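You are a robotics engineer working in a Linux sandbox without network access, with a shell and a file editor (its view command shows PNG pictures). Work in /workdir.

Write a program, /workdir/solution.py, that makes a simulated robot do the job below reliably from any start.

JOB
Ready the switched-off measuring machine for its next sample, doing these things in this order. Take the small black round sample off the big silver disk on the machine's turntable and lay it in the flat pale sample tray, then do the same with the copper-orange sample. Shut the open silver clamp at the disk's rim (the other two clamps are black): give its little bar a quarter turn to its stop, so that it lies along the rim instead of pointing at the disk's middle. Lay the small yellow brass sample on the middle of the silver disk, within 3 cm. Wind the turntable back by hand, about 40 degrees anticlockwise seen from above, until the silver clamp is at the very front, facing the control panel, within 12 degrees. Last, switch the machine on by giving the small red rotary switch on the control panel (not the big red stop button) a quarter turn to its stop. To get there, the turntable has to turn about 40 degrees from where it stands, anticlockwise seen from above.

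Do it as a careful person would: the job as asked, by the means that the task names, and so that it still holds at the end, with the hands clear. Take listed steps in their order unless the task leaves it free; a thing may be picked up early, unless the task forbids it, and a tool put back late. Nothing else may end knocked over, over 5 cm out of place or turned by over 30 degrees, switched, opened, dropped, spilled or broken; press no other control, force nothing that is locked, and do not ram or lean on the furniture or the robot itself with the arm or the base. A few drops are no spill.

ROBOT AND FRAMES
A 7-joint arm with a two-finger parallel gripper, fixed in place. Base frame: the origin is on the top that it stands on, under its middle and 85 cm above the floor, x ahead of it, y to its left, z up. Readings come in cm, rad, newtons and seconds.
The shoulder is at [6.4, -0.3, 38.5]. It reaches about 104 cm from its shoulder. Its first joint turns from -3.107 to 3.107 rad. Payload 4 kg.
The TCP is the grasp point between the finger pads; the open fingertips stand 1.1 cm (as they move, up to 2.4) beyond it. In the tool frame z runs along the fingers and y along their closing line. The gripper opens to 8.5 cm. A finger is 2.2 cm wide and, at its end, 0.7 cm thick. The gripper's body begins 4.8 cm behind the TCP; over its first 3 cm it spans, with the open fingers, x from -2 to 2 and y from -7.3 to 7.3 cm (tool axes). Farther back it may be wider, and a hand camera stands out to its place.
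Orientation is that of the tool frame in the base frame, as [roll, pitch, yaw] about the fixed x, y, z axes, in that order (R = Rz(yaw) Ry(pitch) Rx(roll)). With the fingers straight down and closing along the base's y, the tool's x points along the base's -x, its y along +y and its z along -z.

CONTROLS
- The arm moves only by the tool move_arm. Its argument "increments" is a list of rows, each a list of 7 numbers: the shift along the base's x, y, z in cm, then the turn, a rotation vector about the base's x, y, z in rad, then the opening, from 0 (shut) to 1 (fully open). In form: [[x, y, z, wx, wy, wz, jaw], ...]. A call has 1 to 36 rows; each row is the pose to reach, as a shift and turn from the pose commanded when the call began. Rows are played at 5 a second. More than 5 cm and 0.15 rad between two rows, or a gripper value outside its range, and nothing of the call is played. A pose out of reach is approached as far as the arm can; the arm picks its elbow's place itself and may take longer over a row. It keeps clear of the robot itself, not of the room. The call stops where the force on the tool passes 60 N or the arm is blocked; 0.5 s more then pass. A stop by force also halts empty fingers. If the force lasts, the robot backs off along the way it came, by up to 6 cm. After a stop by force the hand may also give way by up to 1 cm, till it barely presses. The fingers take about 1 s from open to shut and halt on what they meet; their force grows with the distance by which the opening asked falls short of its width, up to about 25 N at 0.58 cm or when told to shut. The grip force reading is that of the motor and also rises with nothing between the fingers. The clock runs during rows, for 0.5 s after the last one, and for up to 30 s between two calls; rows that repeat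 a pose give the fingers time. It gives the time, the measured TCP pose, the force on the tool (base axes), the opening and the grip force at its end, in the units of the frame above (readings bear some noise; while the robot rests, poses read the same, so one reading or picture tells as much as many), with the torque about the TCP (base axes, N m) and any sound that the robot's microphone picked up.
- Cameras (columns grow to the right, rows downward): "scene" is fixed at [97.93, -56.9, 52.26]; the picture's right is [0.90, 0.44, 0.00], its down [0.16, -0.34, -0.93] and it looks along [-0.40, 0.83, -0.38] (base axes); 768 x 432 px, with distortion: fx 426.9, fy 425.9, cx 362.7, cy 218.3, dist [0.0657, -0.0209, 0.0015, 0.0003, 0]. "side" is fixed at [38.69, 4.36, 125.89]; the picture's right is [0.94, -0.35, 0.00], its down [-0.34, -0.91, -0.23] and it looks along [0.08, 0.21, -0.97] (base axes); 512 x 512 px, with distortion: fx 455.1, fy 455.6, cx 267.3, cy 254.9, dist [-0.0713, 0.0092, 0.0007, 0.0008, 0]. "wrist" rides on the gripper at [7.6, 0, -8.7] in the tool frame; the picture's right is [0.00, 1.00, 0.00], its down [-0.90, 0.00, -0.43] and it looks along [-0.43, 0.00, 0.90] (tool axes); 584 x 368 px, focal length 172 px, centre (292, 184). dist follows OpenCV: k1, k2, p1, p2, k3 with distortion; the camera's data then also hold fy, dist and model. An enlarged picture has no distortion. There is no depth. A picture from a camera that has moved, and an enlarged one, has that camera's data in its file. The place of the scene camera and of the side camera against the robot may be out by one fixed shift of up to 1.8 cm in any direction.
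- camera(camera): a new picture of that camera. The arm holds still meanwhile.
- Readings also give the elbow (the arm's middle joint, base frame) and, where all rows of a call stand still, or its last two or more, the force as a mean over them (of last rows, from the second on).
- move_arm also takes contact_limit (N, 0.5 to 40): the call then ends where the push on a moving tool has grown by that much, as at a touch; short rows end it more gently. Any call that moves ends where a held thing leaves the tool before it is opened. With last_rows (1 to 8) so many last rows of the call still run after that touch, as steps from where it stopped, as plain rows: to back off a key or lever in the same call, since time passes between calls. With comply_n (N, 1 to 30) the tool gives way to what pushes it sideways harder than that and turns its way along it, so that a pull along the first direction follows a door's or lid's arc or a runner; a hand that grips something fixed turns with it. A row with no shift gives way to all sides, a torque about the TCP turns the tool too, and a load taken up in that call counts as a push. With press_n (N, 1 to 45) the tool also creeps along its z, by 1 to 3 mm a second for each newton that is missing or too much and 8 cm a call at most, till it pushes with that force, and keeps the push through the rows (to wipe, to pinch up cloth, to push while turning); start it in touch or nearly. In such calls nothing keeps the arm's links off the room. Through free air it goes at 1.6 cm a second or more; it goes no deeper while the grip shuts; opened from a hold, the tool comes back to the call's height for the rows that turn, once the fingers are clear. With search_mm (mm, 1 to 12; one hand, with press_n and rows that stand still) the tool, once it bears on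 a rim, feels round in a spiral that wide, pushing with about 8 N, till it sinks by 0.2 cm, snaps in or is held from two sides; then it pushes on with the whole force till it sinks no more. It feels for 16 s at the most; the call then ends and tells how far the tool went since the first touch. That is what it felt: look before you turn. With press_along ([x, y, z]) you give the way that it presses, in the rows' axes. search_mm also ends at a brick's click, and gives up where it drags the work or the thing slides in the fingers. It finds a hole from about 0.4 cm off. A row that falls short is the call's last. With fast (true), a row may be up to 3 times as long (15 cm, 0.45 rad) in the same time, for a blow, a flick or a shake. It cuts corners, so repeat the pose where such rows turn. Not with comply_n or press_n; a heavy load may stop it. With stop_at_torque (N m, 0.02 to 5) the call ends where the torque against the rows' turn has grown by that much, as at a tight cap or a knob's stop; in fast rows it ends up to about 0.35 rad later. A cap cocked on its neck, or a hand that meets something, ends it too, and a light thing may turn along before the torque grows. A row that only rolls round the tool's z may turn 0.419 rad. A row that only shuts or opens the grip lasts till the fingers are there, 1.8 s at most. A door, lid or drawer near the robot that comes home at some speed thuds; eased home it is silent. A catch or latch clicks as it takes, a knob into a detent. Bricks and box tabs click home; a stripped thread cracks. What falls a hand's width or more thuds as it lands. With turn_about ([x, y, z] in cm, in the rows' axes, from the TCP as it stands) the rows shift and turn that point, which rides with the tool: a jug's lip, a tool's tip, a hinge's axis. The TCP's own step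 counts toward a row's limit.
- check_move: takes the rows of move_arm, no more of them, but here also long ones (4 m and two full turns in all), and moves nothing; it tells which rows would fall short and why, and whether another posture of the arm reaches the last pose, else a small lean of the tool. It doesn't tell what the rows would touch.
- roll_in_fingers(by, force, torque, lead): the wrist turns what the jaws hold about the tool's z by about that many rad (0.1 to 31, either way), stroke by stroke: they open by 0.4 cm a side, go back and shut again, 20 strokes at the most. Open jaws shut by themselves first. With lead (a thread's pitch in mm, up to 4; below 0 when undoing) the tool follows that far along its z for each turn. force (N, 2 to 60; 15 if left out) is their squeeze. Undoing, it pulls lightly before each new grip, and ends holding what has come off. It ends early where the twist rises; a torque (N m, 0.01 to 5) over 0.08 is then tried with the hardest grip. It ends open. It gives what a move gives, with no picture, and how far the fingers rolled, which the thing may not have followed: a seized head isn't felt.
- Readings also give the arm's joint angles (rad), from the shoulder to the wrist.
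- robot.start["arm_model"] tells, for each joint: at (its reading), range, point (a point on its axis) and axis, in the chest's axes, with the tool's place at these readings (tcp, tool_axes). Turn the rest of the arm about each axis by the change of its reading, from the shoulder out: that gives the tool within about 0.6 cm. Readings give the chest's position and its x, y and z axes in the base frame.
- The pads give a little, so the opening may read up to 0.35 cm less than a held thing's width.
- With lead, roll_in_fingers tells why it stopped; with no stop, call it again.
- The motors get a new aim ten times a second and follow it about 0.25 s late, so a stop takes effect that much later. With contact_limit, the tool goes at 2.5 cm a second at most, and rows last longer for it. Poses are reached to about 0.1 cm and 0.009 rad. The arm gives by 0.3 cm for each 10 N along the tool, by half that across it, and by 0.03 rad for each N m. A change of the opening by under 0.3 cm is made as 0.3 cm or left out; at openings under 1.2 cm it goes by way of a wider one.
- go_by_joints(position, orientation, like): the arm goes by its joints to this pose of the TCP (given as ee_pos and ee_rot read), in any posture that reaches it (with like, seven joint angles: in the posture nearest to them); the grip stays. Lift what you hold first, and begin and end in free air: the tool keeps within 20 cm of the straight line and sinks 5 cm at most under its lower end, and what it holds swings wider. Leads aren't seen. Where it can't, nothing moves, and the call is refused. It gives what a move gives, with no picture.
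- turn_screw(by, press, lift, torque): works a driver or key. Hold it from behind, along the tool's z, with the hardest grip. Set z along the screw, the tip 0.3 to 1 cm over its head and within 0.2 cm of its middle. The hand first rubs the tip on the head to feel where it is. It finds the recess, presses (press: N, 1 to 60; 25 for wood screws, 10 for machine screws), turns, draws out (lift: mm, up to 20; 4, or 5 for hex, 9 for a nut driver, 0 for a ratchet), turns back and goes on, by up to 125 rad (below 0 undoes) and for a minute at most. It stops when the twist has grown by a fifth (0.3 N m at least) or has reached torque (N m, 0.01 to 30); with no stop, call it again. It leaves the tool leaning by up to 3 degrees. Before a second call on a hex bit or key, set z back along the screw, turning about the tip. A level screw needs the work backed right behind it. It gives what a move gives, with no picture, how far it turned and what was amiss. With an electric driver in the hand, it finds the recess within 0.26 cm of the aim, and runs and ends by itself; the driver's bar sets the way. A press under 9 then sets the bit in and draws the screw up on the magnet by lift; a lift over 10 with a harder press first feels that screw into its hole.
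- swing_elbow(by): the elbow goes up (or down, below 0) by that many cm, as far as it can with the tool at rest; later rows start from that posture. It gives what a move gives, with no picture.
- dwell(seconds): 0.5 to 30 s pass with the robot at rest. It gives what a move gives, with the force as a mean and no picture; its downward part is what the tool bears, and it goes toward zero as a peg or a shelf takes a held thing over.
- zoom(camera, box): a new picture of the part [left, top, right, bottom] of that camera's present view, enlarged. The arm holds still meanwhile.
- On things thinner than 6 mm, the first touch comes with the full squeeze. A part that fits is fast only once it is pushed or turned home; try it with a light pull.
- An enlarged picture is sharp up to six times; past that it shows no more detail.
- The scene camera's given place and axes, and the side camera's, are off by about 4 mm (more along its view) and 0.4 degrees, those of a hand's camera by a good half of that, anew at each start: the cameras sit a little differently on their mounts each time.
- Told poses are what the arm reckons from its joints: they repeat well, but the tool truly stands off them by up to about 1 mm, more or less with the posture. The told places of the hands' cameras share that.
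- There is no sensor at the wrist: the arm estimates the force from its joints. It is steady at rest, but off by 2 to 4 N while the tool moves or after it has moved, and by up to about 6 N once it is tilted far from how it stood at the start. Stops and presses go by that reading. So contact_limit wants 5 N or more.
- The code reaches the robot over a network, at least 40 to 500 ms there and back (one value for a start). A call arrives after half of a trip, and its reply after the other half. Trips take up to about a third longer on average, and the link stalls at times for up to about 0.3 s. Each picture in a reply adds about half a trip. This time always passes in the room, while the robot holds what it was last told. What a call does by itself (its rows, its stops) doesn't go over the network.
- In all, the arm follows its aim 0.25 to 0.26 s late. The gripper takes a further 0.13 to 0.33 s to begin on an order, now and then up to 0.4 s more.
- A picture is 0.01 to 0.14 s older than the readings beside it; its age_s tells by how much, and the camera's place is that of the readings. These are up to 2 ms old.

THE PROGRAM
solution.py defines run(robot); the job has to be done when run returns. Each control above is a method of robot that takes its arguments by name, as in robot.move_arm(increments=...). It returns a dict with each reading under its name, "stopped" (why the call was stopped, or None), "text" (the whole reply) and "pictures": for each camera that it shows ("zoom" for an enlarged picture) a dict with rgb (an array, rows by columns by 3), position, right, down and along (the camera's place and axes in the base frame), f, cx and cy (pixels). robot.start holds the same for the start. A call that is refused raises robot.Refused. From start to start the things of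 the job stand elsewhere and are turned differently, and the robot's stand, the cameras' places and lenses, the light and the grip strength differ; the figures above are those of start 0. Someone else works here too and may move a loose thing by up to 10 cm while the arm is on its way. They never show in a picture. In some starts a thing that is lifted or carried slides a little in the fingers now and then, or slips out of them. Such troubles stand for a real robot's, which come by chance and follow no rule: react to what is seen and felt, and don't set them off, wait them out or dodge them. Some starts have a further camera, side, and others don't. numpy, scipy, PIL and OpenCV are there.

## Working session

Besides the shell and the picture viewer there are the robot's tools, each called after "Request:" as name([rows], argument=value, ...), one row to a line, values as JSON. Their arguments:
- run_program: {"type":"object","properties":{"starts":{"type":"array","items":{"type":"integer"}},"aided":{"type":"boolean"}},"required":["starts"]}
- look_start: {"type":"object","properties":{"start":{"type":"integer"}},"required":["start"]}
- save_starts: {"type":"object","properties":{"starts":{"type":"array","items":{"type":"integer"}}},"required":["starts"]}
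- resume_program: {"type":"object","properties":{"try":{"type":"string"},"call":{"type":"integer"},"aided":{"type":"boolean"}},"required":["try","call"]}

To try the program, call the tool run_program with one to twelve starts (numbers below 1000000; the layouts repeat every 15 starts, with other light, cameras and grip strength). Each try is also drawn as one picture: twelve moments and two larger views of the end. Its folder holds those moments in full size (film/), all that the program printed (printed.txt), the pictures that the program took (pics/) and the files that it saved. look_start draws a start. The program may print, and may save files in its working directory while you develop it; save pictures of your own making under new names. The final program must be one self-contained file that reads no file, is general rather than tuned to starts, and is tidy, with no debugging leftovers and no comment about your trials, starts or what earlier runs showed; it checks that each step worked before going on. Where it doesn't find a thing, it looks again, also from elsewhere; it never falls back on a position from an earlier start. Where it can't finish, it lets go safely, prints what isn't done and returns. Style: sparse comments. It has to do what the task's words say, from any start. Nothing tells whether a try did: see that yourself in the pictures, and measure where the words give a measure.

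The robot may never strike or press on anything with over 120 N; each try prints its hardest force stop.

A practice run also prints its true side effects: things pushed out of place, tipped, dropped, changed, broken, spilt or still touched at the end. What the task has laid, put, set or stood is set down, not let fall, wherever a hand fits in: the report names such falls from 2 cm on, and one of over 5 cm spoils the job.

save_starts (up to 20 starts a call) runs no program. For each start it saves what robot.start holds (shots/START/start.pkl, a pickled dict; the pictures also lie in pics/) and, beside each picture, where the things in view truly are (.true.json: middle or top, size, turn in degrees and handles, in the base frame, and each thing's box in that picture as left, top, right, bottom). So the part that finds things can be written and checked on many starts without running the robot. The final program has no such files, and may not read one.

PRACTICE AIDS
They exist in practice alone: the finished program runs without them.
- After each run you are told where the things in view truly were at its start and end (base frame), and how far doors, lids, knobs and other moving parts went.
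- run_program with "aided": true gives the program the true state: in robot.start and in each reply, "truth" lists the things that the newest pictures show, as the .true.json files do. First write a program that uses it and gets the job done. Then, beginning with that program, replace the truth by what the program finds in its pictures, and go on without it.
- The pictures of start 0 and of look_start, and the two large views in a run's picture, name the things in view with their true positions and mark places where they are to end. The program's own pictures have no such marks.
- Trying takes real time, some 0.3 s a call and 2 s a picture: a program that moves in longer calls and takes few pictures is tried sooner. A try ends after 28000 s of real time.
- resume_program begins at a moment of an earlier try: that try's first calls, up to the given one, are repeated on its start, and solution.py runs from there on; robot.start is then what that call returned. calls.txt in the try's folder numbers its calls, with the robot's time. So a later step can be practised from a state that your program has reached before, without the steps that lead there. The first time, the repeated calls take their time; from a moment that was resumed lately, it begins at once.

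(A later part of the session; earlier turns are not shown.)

Request:
run_program(starts=[200,201,202,203,204,205,206,207])

```text
start 200: the program ran to its end; ended at 367 s after 155 calls; force stops 0; side effects: none; picture: runs/026_start200/film.png
truly, at the start (base frame, cm): graphite sample middle [41.8, 60.0, 15.5], turned 0.0 degrees; sample tray middle [96.1, 6.0, 0.5], turned 16.0 degrees; copper sample middle [43.2, 48.8, 15.3], turned -146.0 degrees; front disk clamp middle [30.9, 48.1, 15.2], turned to 90.0 degrees (shut 0.0, open 90.0); brass sample middle [58.8, 2.6, 0.6], turned 150.0 degrees; middle of the circular disk top [41.8, 60.0, 14.8], turned -40.0 degrees; turntable middle [41.8, 60.0, 11.2], turned to -40.0 degrees (shut 0.0, open 360.0); mains switch middle [19.5, 25.7, 4.0], turned to 0.0 degrees (shut 0.0, open 90.0); black sensor lead middle [50.0, 58.0, 38.5]; black filter lead middle [50.6, 59.2, 39.1]; black trigger lead middle [25.5, 63.0, 59.9]; sensor drum middle [56.0, 59.7, 29.1], turned to 0.0 degrees (shut 0.0, open 10.0); jog up key middle [38.6, 19.3, 3.5], slid to -0.0 (shut 0.0, open 0.2); jog right key middle [42.2, 17.2, 3.5], slid to -0.0 (shut 0.0, open 0.2)
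truly, at the end (base frame, cm): graphite sample middle [97.6, 7.5, 1.0], turned -74.0 degrees; sample tray middle [96.1, 6.0, 0.5], turned 16.0 degrees; copper sample middle [102.0, 6.7, 0.8], turned 126.0 degrees; front disk clamp middle [41.8, 43.8, 15.2], turned to 0.0 degrees (shut 0.0, open 90.0); brass sample middle [41.8, 60.0, 15.4], turned -121.0 degrees; middle of the circular disk top [41.9, 60.0, 14.8], turned 2.0 degrees; turntable middle [41.9, 60.0, 11.2], turned to 1.9 degrees (shut 0.0, open 360.0); mains switch middle [19.5, 25.7, 4.0], turned to 90.0 degrees (shut 0.0, open 90.0); jog right key middle [42.2, 17.2, 3.5], slid to -0.0 (shut 0.0, open 0.2); jog down key middle [38.6, 15.4, 3.5], slid to -0.0 (shut 0.0, open 0.2); jog up key middle [38.6, 19.3, 3.5], slid to -0.0 (shut 0.0, open 0.2); jog left key middle [35.0, 17.2, 3.5], slid to -0.0 (shut 0.0, open 0.2); home key middle [48.5, 16.8, 3.5], slid to -0.0 (shut 0.0, open 0.2); zero key middle [53.5, 16.8, 3.5], slid to -0.0 (shut 0.0, open 0.2); speed dial middle [28.8, 18.7, 4.0], turned to 60.0 degrees (shut 0.0, open 120.0); measure key middle [58.5, 16.8, 3.5], slid to -0.0 (shut 0.0, open 0.2)
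truly, parts that move: front disk clamp turns from 0 (shut) to 90 (open) degrees: 90 at the start, -0.1 to 90 on the way, 0 at the end; turntable turns from 0 (shut) to 360 (open) degrees: -40 at the start, -40 to 1.9 on the way, 1.9 at the end; mains switch turns from 0 (shut) to 90 (open) degrees: 0 at the start, 0 to 90.1 on the way, 90 at the end; sensor drum turns from 0 (shut) to 10 (open) degrees: 0 at the start, 0 to 0 on the way, 0 at the end; jog up key slides from 0 (shut) to 2 (open) mm: -0 at the start, -0 to -0 on the way, -0 at the end; jog right key slides from 0 (shut) to 2 (open) mm: -0 at the start, -0 to -0 on the way, -0 at the end; jog down key slides from 0 (shut) to 2 (open) mm: -0 at the start, -0 to -0 on the way, -0 at the end; home key slides from 0 (shut) to 2 (open) mm: -0 at the start, -0 to -0 on the way, -0 at the end

start 201: the program ran to its end; ended at 449 s after 170 calls; force stops 0; side effects: none; picture: runs/026_start201/film.png
truly, at the start (base frame, cm): graphite sample middle [36.8, 60.0, 15.5], turned 0.0 degrees; sample tray middle [89.3, 3.2, 0.5], turned 123.0 degrees; copper sample middle [33.3, 48.9, 15.3], turned -25.0 degrees; front disk clamp middle [25.9, 48.1, 15.2], turned to 90.0 degrees (shut 0.0, open 90.0); brass sample middle [52.7, 0.6, 0.6], turned -82.0 degrees; middle of the circular disk top [36.8, 60.0, 14.8], turned -40.0 degrees; turntable middle [36.8, 60.0, 11.2], turned to -40.0 degrees (shut 0.0, open 360.0); mains switch middle [14.5, 25.7, 4.0], turned to 0.0 degrees (shut 0.0, open 90.0); black sensor lead middle [45.0, 58.0, 38.5]; black trigger lead middle [20.5, 63.0, 59.9]; black filter lead middle [45.6, 59.2, 39.1]; arm head middle [17.0, 65.3, 44.2], slid to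 0.0 (shut 0.0, open 7.2); grey probe lead middle [19.9, 64.1, 63.9]; grey shutter lead middle [19.8, 65.4, 63.2]
truly, at the end (base frame, cm): graphite sample middle [88.0, 3.5, 1.0], turned -91.0 degrees; sample tray middle [89.3, 3.2, 0.5], turned 123.0 degrees; copper sample middle [85.1, 7.6, 0.8], turned -160.0 degrees; front disk clamp middle [36.7, 43.8, 15.2], turned to 0.0 degrees (shut 0.0, open 90.0); brass sample middle [36.5, 60.3, 15.4], turned 13.0 degrees; middle of the circular disk top [37.0, 60.0, 14.8], turned 2.0 degrees; turntable middle [36.9, 60.0, 11.2], turned to 1.6 degrees (shut 0.0, open 360.0); mains switch middle [14.5, 25.7, 4.0], turned to 90.0 degrees (shut 0.0, open 90.0); jog right key middle [37.2, 17.2, 3.5], slid to -0.0 (shut 0.0, open 0.2); jog down key middle [33.6, 15.4, 3.5], slid to -0.0 (shut 0.0, open 0.2); jog up key middle [33.6, 19.3, 3.5], slid to -0.0 (shut 0.0, open 0.2); jog left key middle [30.0, 17.2, 3.5], slid to -0.0 (shut 0.0, open 0.2); home key middle [43.5, 16.8, 3.5], slid to -0.0 (shut 0.0, open 0.2); zero key middle [48.5, 16.8, 3.5], slid to -0.0 (shut 0.0, open 0.2); speed dial middle [23.8, 18.7, 4.0], turned to 60.0 degrees (shut 0.0, open 120.0); measure key middle [53.5, 16.8, 3.5], slid to -0.0 (shut 0.0, open 0.2)
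truly, parts that move: front disk clamp turns from 0 (shut) to 90 (open) degrees: 90 at the start, -0.1 to 90 on the way, 0 at the end; turntable turns from 0 (shut) to 360 (open) degrees: -40 at the start, -40 to 1.6 on the way, 1.6 at the end; mains switch turns from 0 (shut) to 90 (open) degrees: 0 at the start, 0 to 90 on the way, 90 at the end; arm head slides from 0 (shut) to 72 (open) mm: 0 at the start, 0 to 0 on the way, 0 at the end; jog right key slides from 0 (shut) to 2 (open) mm: -0 at the start, -0 to -0 on the way, -0 at the end; jog down key slides from 0 (shut) to 2 (open) mm: -0 at the start, -0 to -0 on the way, -0 at the end; jog up key slides from 0 (shut) to 2 (open) mm: -0 at the start, -0 to -0 on the way, -0 at the end; jog left key slides from 0 (shut) to 2 (open) mm: -0 at the start, -0 to -0 on the way, -0 at the end

start 202: the program ran to its end; ended at 322 s after 151 calls; force stops 0; side effects: none; picture: runs/026_start202/film.png
truly, at the start (base frame, cm): graphite sample middle [36.8, 60.0, 15.5], turned 0.0 degrees; sample tray middle [64.6, 0.0, 0.5], turned 105.0 degrees; copper sample middle [34.7, 69.9, 15.3], turned 114.0 degrees; front disk clamp middle [25.9, 48.1, 15.2], turned to 90.0 degrees (shut 0.0, open 90.0); brass sample middle [81.1, 0.8, 0.6], turned -119.0 degrees; middle of the circular disk top [36.8, 60.0, 14.8], turned -40.0 degrees; turntable middle [36.8, 60.0, 11.2], turned to -40.0 degrees (shut 0.0, open 360.0); mains switch middle [14.5, 25.7, 4.0], turned to 0.0 degrees (shut 0.0, open 90.0); arm head middle [17.0, 65.3, 44.2], slid to 0.0 (shut 0.0, open 7.2); black trigger lead middle [20.5, 63.0, 59.9]; grey probe lead middle [19.9, 64.1, 63.9]; grey shutter lead middle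 [19.8, 65.4, 63.2]; blue air hose middle [-6.4, 49.7, 19.7]; red air hose middle [-7.3, 51.9, 20.0]; arm carriage middle [6.0, 75.3, 49.8], slid to 0.0 (shut 0.0, open 13.8); white probe cable middle [-7.4, 56.5, 17.6]
truly, at the end (base frame, cm): graphite sample middle [65.6, 4.3, 1.0], turned -79.0 degrees; sample tray middle [64.6, 0.0, 0.5], turned 105.0 degrees; copper sample middle [62.4, 0.4, 0.8], turned 66.0 degrees; front disk clamp middle [36.9, 43.8, 15.2], turned to 0.0 degrees (shut 0.0, open 90.0); brass sample middle [37.5, 60.1, 15.4], turned 16.0 degrees; middle of the circular disk top [36.9, 60.0, 14.8], turned 2.0 degrees; turntable middle [36.9, 60.0, 11.2], turned to 2.4 degrees (shut 0.0, open 360.0); mains switch middle [14.5, 25.7, 4.0], turned to 90.0 degrees (shut 0.0, open 90.0); jog right key middle [37.2, 17.2, 3.5], slid to -0.0 (shut 0.0, open 0.2); jog down key middle [33.6, 15.4, 3.5], slid to -0.0 (shut 0.0, open 0.2); jog up key middle [33.6, 19.3, 3.5], slid to -0.0 (shut 0.0, open 0.2); home key middle [43.5, 16.8, 3.5], slid to -0.0 (shut 0.0, open 0.2); jog left key middle [30.0, 17.2, 3.5], slid to -0.0 (shut 0.0, open 0.2); zero key middle [48.5, 16.8, 3.5], slid to -0.0 (shut 0.0, open 0.2); speed dial middle [23.8, 18.7, 4.0], turned to 60.0 degrees (shut 0.0, open 120.0); measure key middle [53.5, 16.8, 3.5], slid to -0.0 (shut 0.0, open 0.2)
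truly, parts that move: front disk clamp turns from 0 (shut) to 90 (open) degrees: 90 at the start, -0.1 to 90 on the way, 0 at the end; turntable turns from 0 (shut) to 360 (open) degrees: -40 at the start, -40 to 2.4 on the way, 2.4 at the end; mains switch turns from 0 (shut) to 90 (open) degrees: 0 at the start, 0 to 90 on the way, 90 at the end; arm head slides from 0 (shut) to 72 (open) mm: 0 at the start, 0 to 0 on the way, 0 at the end; arm carriage slides from 0 (shut) to 138 (open) mm: 0 at the start, 0 to 0 on the way, 0 at the end; jog right key slides from 0 (shut) to 2 (open) mm: -0 at the start, -0 to -0 on the way, -0 at the end; jog down key slides from 0 (shut) to 2 (open) mm: -0 at the start, -0 to -0 on the way, -0 at the end; jog up key slides from 0 (shut) to 2 (open) mm: -0 at the start, -0 to -0 on the way, -0 at the end

start 203: the program ran to its end; ended at 335 s after 148 calls; force stops 0; side effects: none; picture: runs/026_start203/film.png
truly, at the start (base frame, cm): graphite sample middle [41.8, 60.0, 15.5], turned 0.0 degrees; sample tray middle [86.8, 8.0, 0.5], turned -83.0 degrees; copper sample middle [35.3, 54.6, 15.3], turned -51.0 degrees; front disk clamp middle [30.9, 48.1, 15.2], turned to 90.0 degrees (shut 0.0, open 90.0); brass sample middle [68.2, -3.9, 0.6], turned 52.0 degrees; middle of the circular disk top [41.8, 60.0, 14.8], turned -40.0 degrees; turntable middle [41.8, 60.0, 11.2], turned to -40.0 degrees (shut 0.0, open 360.0); mains switch middle [19.5, 25.7, 4.0], turned to 0.0 degrees (shut 0.0, open 90.0); arm head middle [22.0, 65.3, 44.2], slid to 0.0 (shut 0.0, open 7.2); black trigger lead middle [25.5, 63.0, 59.9]; grey probe lead middle [24.9, 64.1, 63.9]; grey shutter lead middle [24.8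, 65.4, 63.2]; black sensor lead middle [50.0, 58.0, 38.5]; second belt pulley middle [19.4, 49.8, 11.3], turned to 358.1 degrees (shut 0.0, open 360.0); black filter lead middle [50.6, 59.2, 39.1]; blue air hose middle [-1.4, 49.7, 19.7]
truly, at the end (base frame, cm): graphite sample middle [88.2, 6.3, 1.0], turned -95.0 degrees; sample tray middle [86.8, 8.0, 0.5], turned -83.0 degrees; copper sample middle [84.7, 2.9, 0.8], turned -141.0 degrees; front disk clamp middle [42.1, 43.8, 15.2], turned to 0.0 degrees (shut 0.0, open 90.0); brass sample middle [42.3, 60.0, 15.4], turned 178.0 degrees; middle of the circular disk top [41.9, 60.0, 14.8], turned 3.0 degrees; turntable middle [41.9, 60.0, 11.2], turned to 3.0 degrees (shut 0.0, open 360.0); mains switch middle [19.5, 25.7, 4.0], turned to 90.0 degrees (shut 0.0, open 90.0); jog right key middle [42.2, 17.2, 3.5], slid to -0.0 (shut 0.0, open 0.2); jog down key middle [38.6, 15.4, 3.5], slid to -0.0 (shut 0.0, open 0.2); jog up key middle [38.6, 19.3, 3.5], slid to -0.0 (shut 0.0, open 0.2); home key middle [48.5, 16.8, 3.5], slid to -0.0 (shut 0.0, open 0.2); jog left key middle [35.0, 17.2, 3.5], slid to -0.0 (shut 0.0, open 0.2); zero key middle [53.5, 16.8, 3.5], slid to -0.0 (shut 0.0, open 0.2); speed dial middle [28.8, 18.7, 4.0], turned to 60.0 degrees (shut 0.0, open 120.0); measure key middle [58.5, 16.8, 3.5], slid to -0.0 (shut 0.0, open 0.2)
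truly, parts that move: front disk clamp turns from 0 (shut) to 90 (open) degrees: 90 at the start, -0.1 to 90 on the way, 0 at the end; turntable turns from 0 (shut) to 360 (open) degrees: -40 at the start, -40 to 3 on the way, 3 at the end; mains switch turns from 0 (shut) to 90 (open) degrees: 0 at the start, 0 to 90 on the way, 90 at the end; arm head slides from 0 (shut) to 72 (open) mm: 0 at the start, 0 to 0 on the way, 0 at the end; second belt pulley turns from 0 (shut) to 360 (open) degrees: 358.1 at the start, -26.5 to 358.1 on the way, -26.5 at the end; jog right key slides from 0 (shut) to 2 (open) mm: -0 at the start, -0 to -0 on the way, -0 at the end; jog down key slides from 0 (shut) to 2 (open) mm: -0 at the start, -0 to -0 on the way, -0 at the end; jog up key slides from 0 (shut) to 2 (open) mm: -0 at the start, -0 to -0 on the way, -0 at the end

start 204: the program ran to its end; ended at 357 s after 156 calls; force stops 0; side effects: none; picture: runs/026_start204/film.png
truly, at the start (base frame, cm): graphite sample middle [36.8, 60.0, 15.5], turned 0.0 degrees; sample tray middle [87.4, 7.7, 0.5], turned -113.0 degrees; copper sample middle [38.1, 54.2, 15.3], turned 97.0 degrees; front disk clamp middle [25.9, 48.1, 15.2], turned to 90.0 degrees (shut 0.0, open 90.0); brass sample middle [79.2, -9.5, 0.6], turned -142.0 degrees; middle of the circular disk top [36.8, 60.0, 14.8], turned -40.0 degrees; turntable middle [36.8, 60.0, 11.2], turned to -40.0 degrees (shut 0.0, open 360.0); mains switch middle [14.5, 25.7, 4.0], turned to 0.0 degrees (shut 0.0, open 90.0); arm head middle [17.0, 65.3, 44.2], slid to 0.0 (shut 0.0, open 7.2); black sensor lead middle [45.0, 58.0, 38.5]; black trigger lead middle [20.5, 63.0, 59.9];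 black filter lead middle [45.6, 59.2, 39.1]; grey probe lead middle [19.9, 64.1, 63.9]; grey shutter lead middle [19.8, 65.4, 63.2]; second belt pulley middle [14.4, 49.8, 11.3], turned to 358.1 degrees (shut 0.0, open 360.0); sensor drum middle [51.0, 59.7, 29.1], turned to 0.0 degrees (shut 0.0, open 10.0)
truly, at the end (base frame, cm): graphite sample middle [86.9, 3.9, 1.0], turned -87.0 degrees; sample tray middle [87.4, 7.7, 0.5], turned -113.0 degrees; copper sample middle [82.6, 3.5, 0.8], turned 2.0 degrees; front disk clamp middle [36.8, 43.8, 15.2], turned to 0.0 degrees (shut 0.0, open 90.0); brass sample middle [36.7, 60.2, 15.4], turned 4.0 degrees; middle of the circular disk top [36.9, 60.0, 14.8], turned 2.0 degrees; turntable middle [36.9, 60.0, 11.2], turned to 2.0 degrees (shut 0.0, open 360.0); mains switch middle [14.5, 25.7, 4.0], turned to 90.0 degrees (shut 0.0, open 90.0); jog right key middle [37.2, 17.2, 3.5], slid to -0.0 (shut 0.0, open 0.2); jog down key middle [33.6, 15.4, 3.5], slid to -0.0 (shut 0.0, open 0.2); jog up key middle [33.6, 19.3, 3.5], slid to -0.0 (shut 0.0, open 0.2); home key middle [43.5, 16.8, 3.5], slid to -0.0 (shut 0.0, open 0.2); jog left key middle [30.0, 17.2, 3.5], slid to -0.0 (shut 0.0, open 0.2); zero key middle [48.5, 16.8, 3.5], slid to -0.0 (shut 0.0, open 0.2); speed dial middle [23.8, 18.7, 4.0], turned to 60.0 degrees (shut 0.0, open 120.0); measure key middle [53.5, 16.8, 3.5], slid to -0.0 (shut 0.0, open 0.2)
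truly, parts that move: front disk clamp turns from 0 (shut) to 90 (open) degrees: 90 at the start, -0 to 90 on the way, 0 at the end; turntable turns from 0 (shut) to 360 (open) degrees: -40 at the start, -40 to 2 on the way, 2 at the end; mains switch turns from 0 (shut) to 90 (open) degrees: 0 at the start, 0 to 90 on the way, 90 at the end; arm head slides from 0 (shut) to 72 (open) mm: 0 at the start, 0 to 0 on the way, 0 at the end; second belt pulley turns from 0 (shut) to 360 (open) degrees: 358.1 at the start, -17.5 to 358.5 on the way, -17.5 at the end; sensor drum turns from 0 (shut) to 10 (open) degrees: 0 at the start, 0 to 0 on the way, 0 at the end; jog right key slides from 0 (shut) to 2 (open) mm: -0 at the start, -0 to -0 on the way, -0 at the end; jog down key slides from 0 (shut) to 2 (open) mm: -0 at the start, -0 to -0 on the way, -0 at the end

start 205: the program ran to its end; ended at 340 s after 156 calls; force stops 0; side effects: none; picture: runs/026_start205/film.png
truly, at the start (base frame, cm): graphite sample middle [36.8, 60.0, 15.5], turned 0.0 degrees; sample tray middle [76.5, 19.7, 0.5], turned 90.0 degrees; copper sample middle [30.2, 53.6, 15.3], turned -54.0 degrees; front disk clamp middle [25.9, 48.1, 15.2], turned to 90.0 degrees (shut 0.0, open 90.0); brass sample middle [64.5, -4.2, 0.6], turned 57.0 degrees; middle of the circular disk top [36.8, 60.0, 14.8], turned -40.0 degrees; turntable middle [36.8, 60.0, 11.2], turned to -40.0 degrees (shut 0.0, open 360.0); mains switch middle [14.5, 25.7, 4.0], turned to 0.0 degrees (shut 0.0, open 90.0); black sensor lead middle [45.0, 58.0, 38.5]; black filter lead middle [45.6, 59.2, 39.1]; emergency stop middle [57.8, 24.7, 5.5], slid to -0.0 (shut 0.0, open 0.6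); sensor drum middle [51.0, 59.7, 29.1], turned to 0.0 degrees (shut 0.0, open 10.0); measure key middle [53.5, 16.8, 3.5], slid to -0.0 (shut 0.0, open 0.2); zero key middle [48.5, 16.8, 3.5], slid to -0.0 (shut 0.0, open 0.2); scan key middle [58.5, 16.8, 3.5], slid to -0.0 (shut 0.0, open 0.2); home key middle [43.5, 16.8, 3.5], slid to -0.0 (shut 0.0, open 0.2)
truly, at the end (base frame, cm): graphite sample middle [76.7, 23.7, 1.0], turned -83.0 degrees; sample tray middle [76.5, 19.7, 0.5], turned 90.0 degrees; copper sample middle [74.8, 19.9, 0.8], turned -116.0 degrees; front disk clamp middle [36.9, 43.8, 15.2], turned to 0.0 degrees (shut 0.0, open 90.0); brass sample middle [37.1, 60.1, 15.4], turned 176.0 degrees; middle of the circular disk top [36.9, 60.0, 14.8], turned 2.0 degrees; turntable middle [36.9, 60.0, 11.2], turned to 2.2 degrees (shut 0.0, open 360.0); mains switch middle [14.5, 25.7, 4.0], turned to 90.0 degrees (shut 0.0, open 90.0); jog right key middle [37.2, 17.2, 3.5], slid to -0.0 (shut 0.0, open 0.2); jog down key middle [33.6, 15.4, 3.5], slid to -0.0 (shut 0.0, open 0.2); jog up key middle [33.6, 19.3, 3.5], slid to -0.0 (shut 0.0, open 0.2); home key middle [43.5, 16.8, 3.5], slid to -0.0 (shut 0.0, open 0.2); jog left key middle [30.0, 17.2, 3.5], slid to -0.0 (shut 0.0, open 0.2); zero key middle [48.5, 16.8, 3.5], slid to -0.0 (shut 0.0, open 0.2); speed dial middle [23.8, 18.7, 4.0], turned to 60.0 degrees (shut 0.0, open 120.0); measure key middle [53.5, 16.8, 3.5], slid to -0.0 (shut 0.0, open 0.2)
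truly, parts that move: front disk clamp turns from 0 (shut) to 90 (open) degrees: 90 at the start, -0.1 to 90 on the way, 0 at the end; turntable turns from 0 (shut) to 360 (open) degrees: -40 at the start, -40 to 2.2 on the way, 2.2 at the end; mains switch turns from 0 (shut) to 90 (open) degrees: 0 at the start, 0 to 90.1 on the way, 90 at the end; emergency stop slides from 0 (shut) to 6 (open) mm: -0 at the start, -0 to -0 on the way, -0 at the end; sensor drum turns from 0 (shut) to 10 (open) degrees: 0 at the start, 0 to 0 on the way, 0 at the end; measure key slides from 0 (shut) to 2 (open) mm: -0 at the start, -0 to -0 on the way, -0 at the end; zero key slides from 0 (shut) to 2 (open) mm: -0 at the start, -0 to -0 on the way, -0 at the end; scan key slides from 0 (shut) to 2 (open) mm: -0 at the start, -0 to -0 on the way, -0 at the end

start 206: the program ran to its end; ended at 341 s after 149 calls; force stops 0; side effects: none; picture: runs/026_start206/film.png
truly, at the start (base frame, cm): graphite sample middle [36.8, 60.0, 15.5], turned 0.0 degrees; sample tray middle [75.9, 9.7, 0.5], turned 97.0 degrees; copper sample middle [25.6, 57.6, 15.3], turned -50.0 degrees; front disk clamp middle [25.9, 48.1, 15.2], turned to 90.0 degrees (shut 0.0, open 90.0); brass sample middle [55.1, 10.7, 0.6], turned -49.0 degrees; middle of the circular disk top [36.8, 60.0, 14.8], turned -40.0 degrees; turntable middle [36.8, 60.0, 11.2], turned to -40.0 degrees (shut 0.0, open 360.0); mains switch middle [14.5, 25.7, 4.0], turned to 0.0 degrees (shut 0.0, open 90.0); blue air hose middle [-6.4, 49.7, 19.7]; red air hose middle [-7.3, 51.9, 20.0]; arm head middle [17.0, 65.3, 44.2], slid to 0.0 (shut 0.0, open 7.2); white probe cable middle [-7.4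, 56.5, 17.6]; arm carriage middle [6.0, 75.3, 49.8], slid to 0.0 (shut 0.0, open 13.8); black trigger lead middle [20.5, 63.0, 59.9]; second belt pulley middle [14.4, 49.8, 11.3], turned to 358.1 degrees (shut 0.0, open 360.0); grey signal lead middle [-5.5, 70.8, 21.1]
truly, at the end (base frame, cm): graphite sample middle [74.5, 12.7, 1.0], turned -72.0 degrees; sample tray middle [75.9, 9.7, 0.5], turned 97.0 degrees; copper sample middle [77.9, 16.0, 0.8], turned -138.0 degrees; front disk clamp middle [36.8, 43.8, 15.2], turned to 0.0 degrees (shut 0.0, open 90.0); brass sample middle [37.6, 59.2, 15.4], turned -1.0 degrees; middle of the circular disk top [36.9, 60.0, 14.8], turned 2.0 degrees; turntable middle [36.9, 60.0, 11.2], turned to 1.9 degrees (shut 0.0, open 360.0); mains switch middle [14.5, 25.7, 4.0], turned to 90.0 degrees (shut 0.0, open 90.0); jog right key middle [37.2, 17.2, 3.5], slid to -0.0 (shut 0.0, open 0.2); jog down key middle [33.6, 15.4, 3.5], slid to -0.0 (shut 0.0, open 0.2); jog up key middle [33.6, 19.3, 3.5], slid to -0.0 (shut 0.0, open 0.2); jog left key middle [30.0, 17.2, 3.5], slid to -0.0 (shut 0.0, open 0.2); home key middle [43.5, 16.8, 3.5], slid to -0.0 (shut 0.0, open 0.2); zero key middle [48.5, 16.8, 3.5], slid to -0.0 (shut 0.0, open 0.2); speed dial middle [23.8, 18.7, 4.0], turned to 60.0 degrees (shut 0.0, open 120.0); measure key middle [53.5, 16.8, 3.5], slid to -0.0 (shut 0.0, open 0.2)
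truly, parts that move: front disk clamp turns from 0 (shut) to 90 (open) degrees: 90 at the start, -0 to 90 on the way, 0 at the end; turntable turns from 0 (shut) to 360 (open) degrees: -40 at the start, -40 to 1.9 on the way, 1.9 at the end; mains switch turns from 0 (shut) to 90 (open) degrees: 0 at the start, 0 to 90 on the way, 90 at the end; arm head slides from 0 (shut) to 72 (open) mm: 0 at the start, 0 to 0 on the way, 0 at the end; arm carriage slides from 0 (shut) to 138 (open) mm: 0 at the start, 0 to 0 on the way, 0 at the end; second belt pulley turns from 0 (shut) to 360 (open) degrees: 358.1 at the start, -17.4 to 358.4 on the way, -17.4 at the end; jog right key slides from 0 (shut) to 2 (open) mm: -0 at the start, -0 to -0 on the way, -0 at the end; jog down key slides from 0 (shut) to 2 (open) mm: -0 at the start, -0 to -0 on the way, -0 at the end

start 207: the program ran to its end; ended at 336 s after 148 calls; force stops 0; side effects: none; picture: runs/026_start207/film.png
truly, at the start (base frame, cm): graphite sample middle [36.8, 60.0, 15.5], turned 0.0 degrees; sample tray middle [85.4, -1.0, 0.5], turned 96.0 degrees; copper sample middle [28.9, 65.6, 15.3], turned 176.0 degrees; front disk clamp middle [25.9, 48.1, 15.2], turned to 90.0 degrees (shut 0.0, open 90.0); brass sample middle [47.8, -7.9, 0.6], turned -43.0 degrees; middle of the circular disk top [36.8, 60.0, 14.8], turned -40.0 degrees; turntable middle [36.8, 60.0, 11.2], turned to -40.0 degrees (shut 0.0, open 360.0); mains switch middle [14.5, 25.7, 4.0], turned to 0.0 degrees (shut 0.0, open 90.0); black sensor lead middle [45.0, 58.0, 38.5]; arm head middle [17.0, 65.3, 44.2], slid to 0.0 (shut 0.0, open 7.2); black filter lead middle [45.6, 59.2, 39.1];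 black trigger lead middle [20.5, 63.0, 59.9]; grey probe lead middle [19.9, 64.1, 63.9]; grey shutter lead middle [19.8, 65.4, 63.2]; second belt pulley middle [14.4, 49.8, 11.3], turned to 358.1 degrees (shut 0.0, open 360.0); sensor drum middle [51.0, 59.7, 29.1], turned to 0.0 degrees (shut 0.0, open 10.0)
truly, at the end (base frame, cm): graphite sample middle [84.1, 1.1, 1.0], turned -92.0 degrees; sample tray middle [85.4, -1.0, 0.5], turned 96.0 degrees; copper sample middle [88.1, 4.5, 0.8], turned 78.0 degrees; front disk clamp middle [36.8, 43.8, 15.2], turned to 0.0 degrees (shut 0.0, open 90.0); brass sample middle [36.9, 59.9, 15.4], turned 34.0 degrees; middle of the circular disk top [36.9, 60.0, 14.8], turned 2.0 degrees; turntable middle [36.9, 60.0, 11.2], turned to 2.0 degrees (shut 0.0, open 360.0); mains switch middle [14.5, 25.7, 4.0], turned to 90.0 degrees (shut 0.0, open 90.0); jog right key middle [37.2, 17.2, 3.5], slid to -0.0 (shut 0.0, open 0.2); jog down key middle [33.6, 15.4, 3.5], slid to -0.0 (shut 0.0, open 0.2); jog up key middle [33.6, 19.3, 3.5], slid to -0.0 (shut 0.0, open 0.2); home key middle [43.5, 16.8, 3.5], slid to -0.0 (shut 0.0, open 0.2); jog left key middle [30.0, 17.2, 3.5], slid to -0.0 (shut 0.0, open 0.2); zero key middle [48.5, 16.8, 3.5], slid to -0.0 (shut 0.0, open 0.2); speed dial middle [23.8, 18.7, 4.0], turned to 60.0 degrees (shut 0.0, open 120.0); measure key middle [53.5, 16.8, 3.5], slid to -0.0 (shut 0.0, open 0.2)
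truly, parts that move: front disk clamp turns from 0 (shut) to 90 (open) degrees: 90 at the start, -0.1 to 90 on the way, 0 at the end; turntable turns from 0 (shut) to 360 (open) degrees: -40 at the start, -40 to 2 on the way, 2 at the end; mains switch turns from 0 (shut) to 90 (open) degrees: 0 at the start, 0 to 90 on the way, 90 at the end; arm head slides from 0 (shut) to 72 (open) mm: 0 at the start, 0 to 0 on the way, 0 at the end; second belt pulley turns from 0 (shut) to 360 (open) degrees: 358.1 at the start, -18.1 to 358.4 on the way, -18.1 at the end; sensor drum turns from 0 (shut) to 10 (open) degrees: 0 at the start, 0 to 0 on the way, 0 at the end; jog right key slides from 0 (shut) to 2 (open) mm: -0 at the start, -0 to -0 on the way, -0 at the end; jog down key slides from 0 (shut) to 2 (open) mm: -0 at the start, -0 to -0 on the way, -0 at the end
```

```bash
cd /workdir && md5sum solution.py && wc -l solution.py && ls runs | tail -20
```

```text
a5f3b03e8475788474dd949b846fa0d4  solution.py
1170 solution.py
022_start65
022_start66
023_start66
023_start67
024_start68
024_start69
024_start70
024_start71
025_start70
025_start72
025_start73
025_start74
026_start200
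026_start201
026_start202
026_start203
026_start204
026_start205
026_start206
026_start207
```

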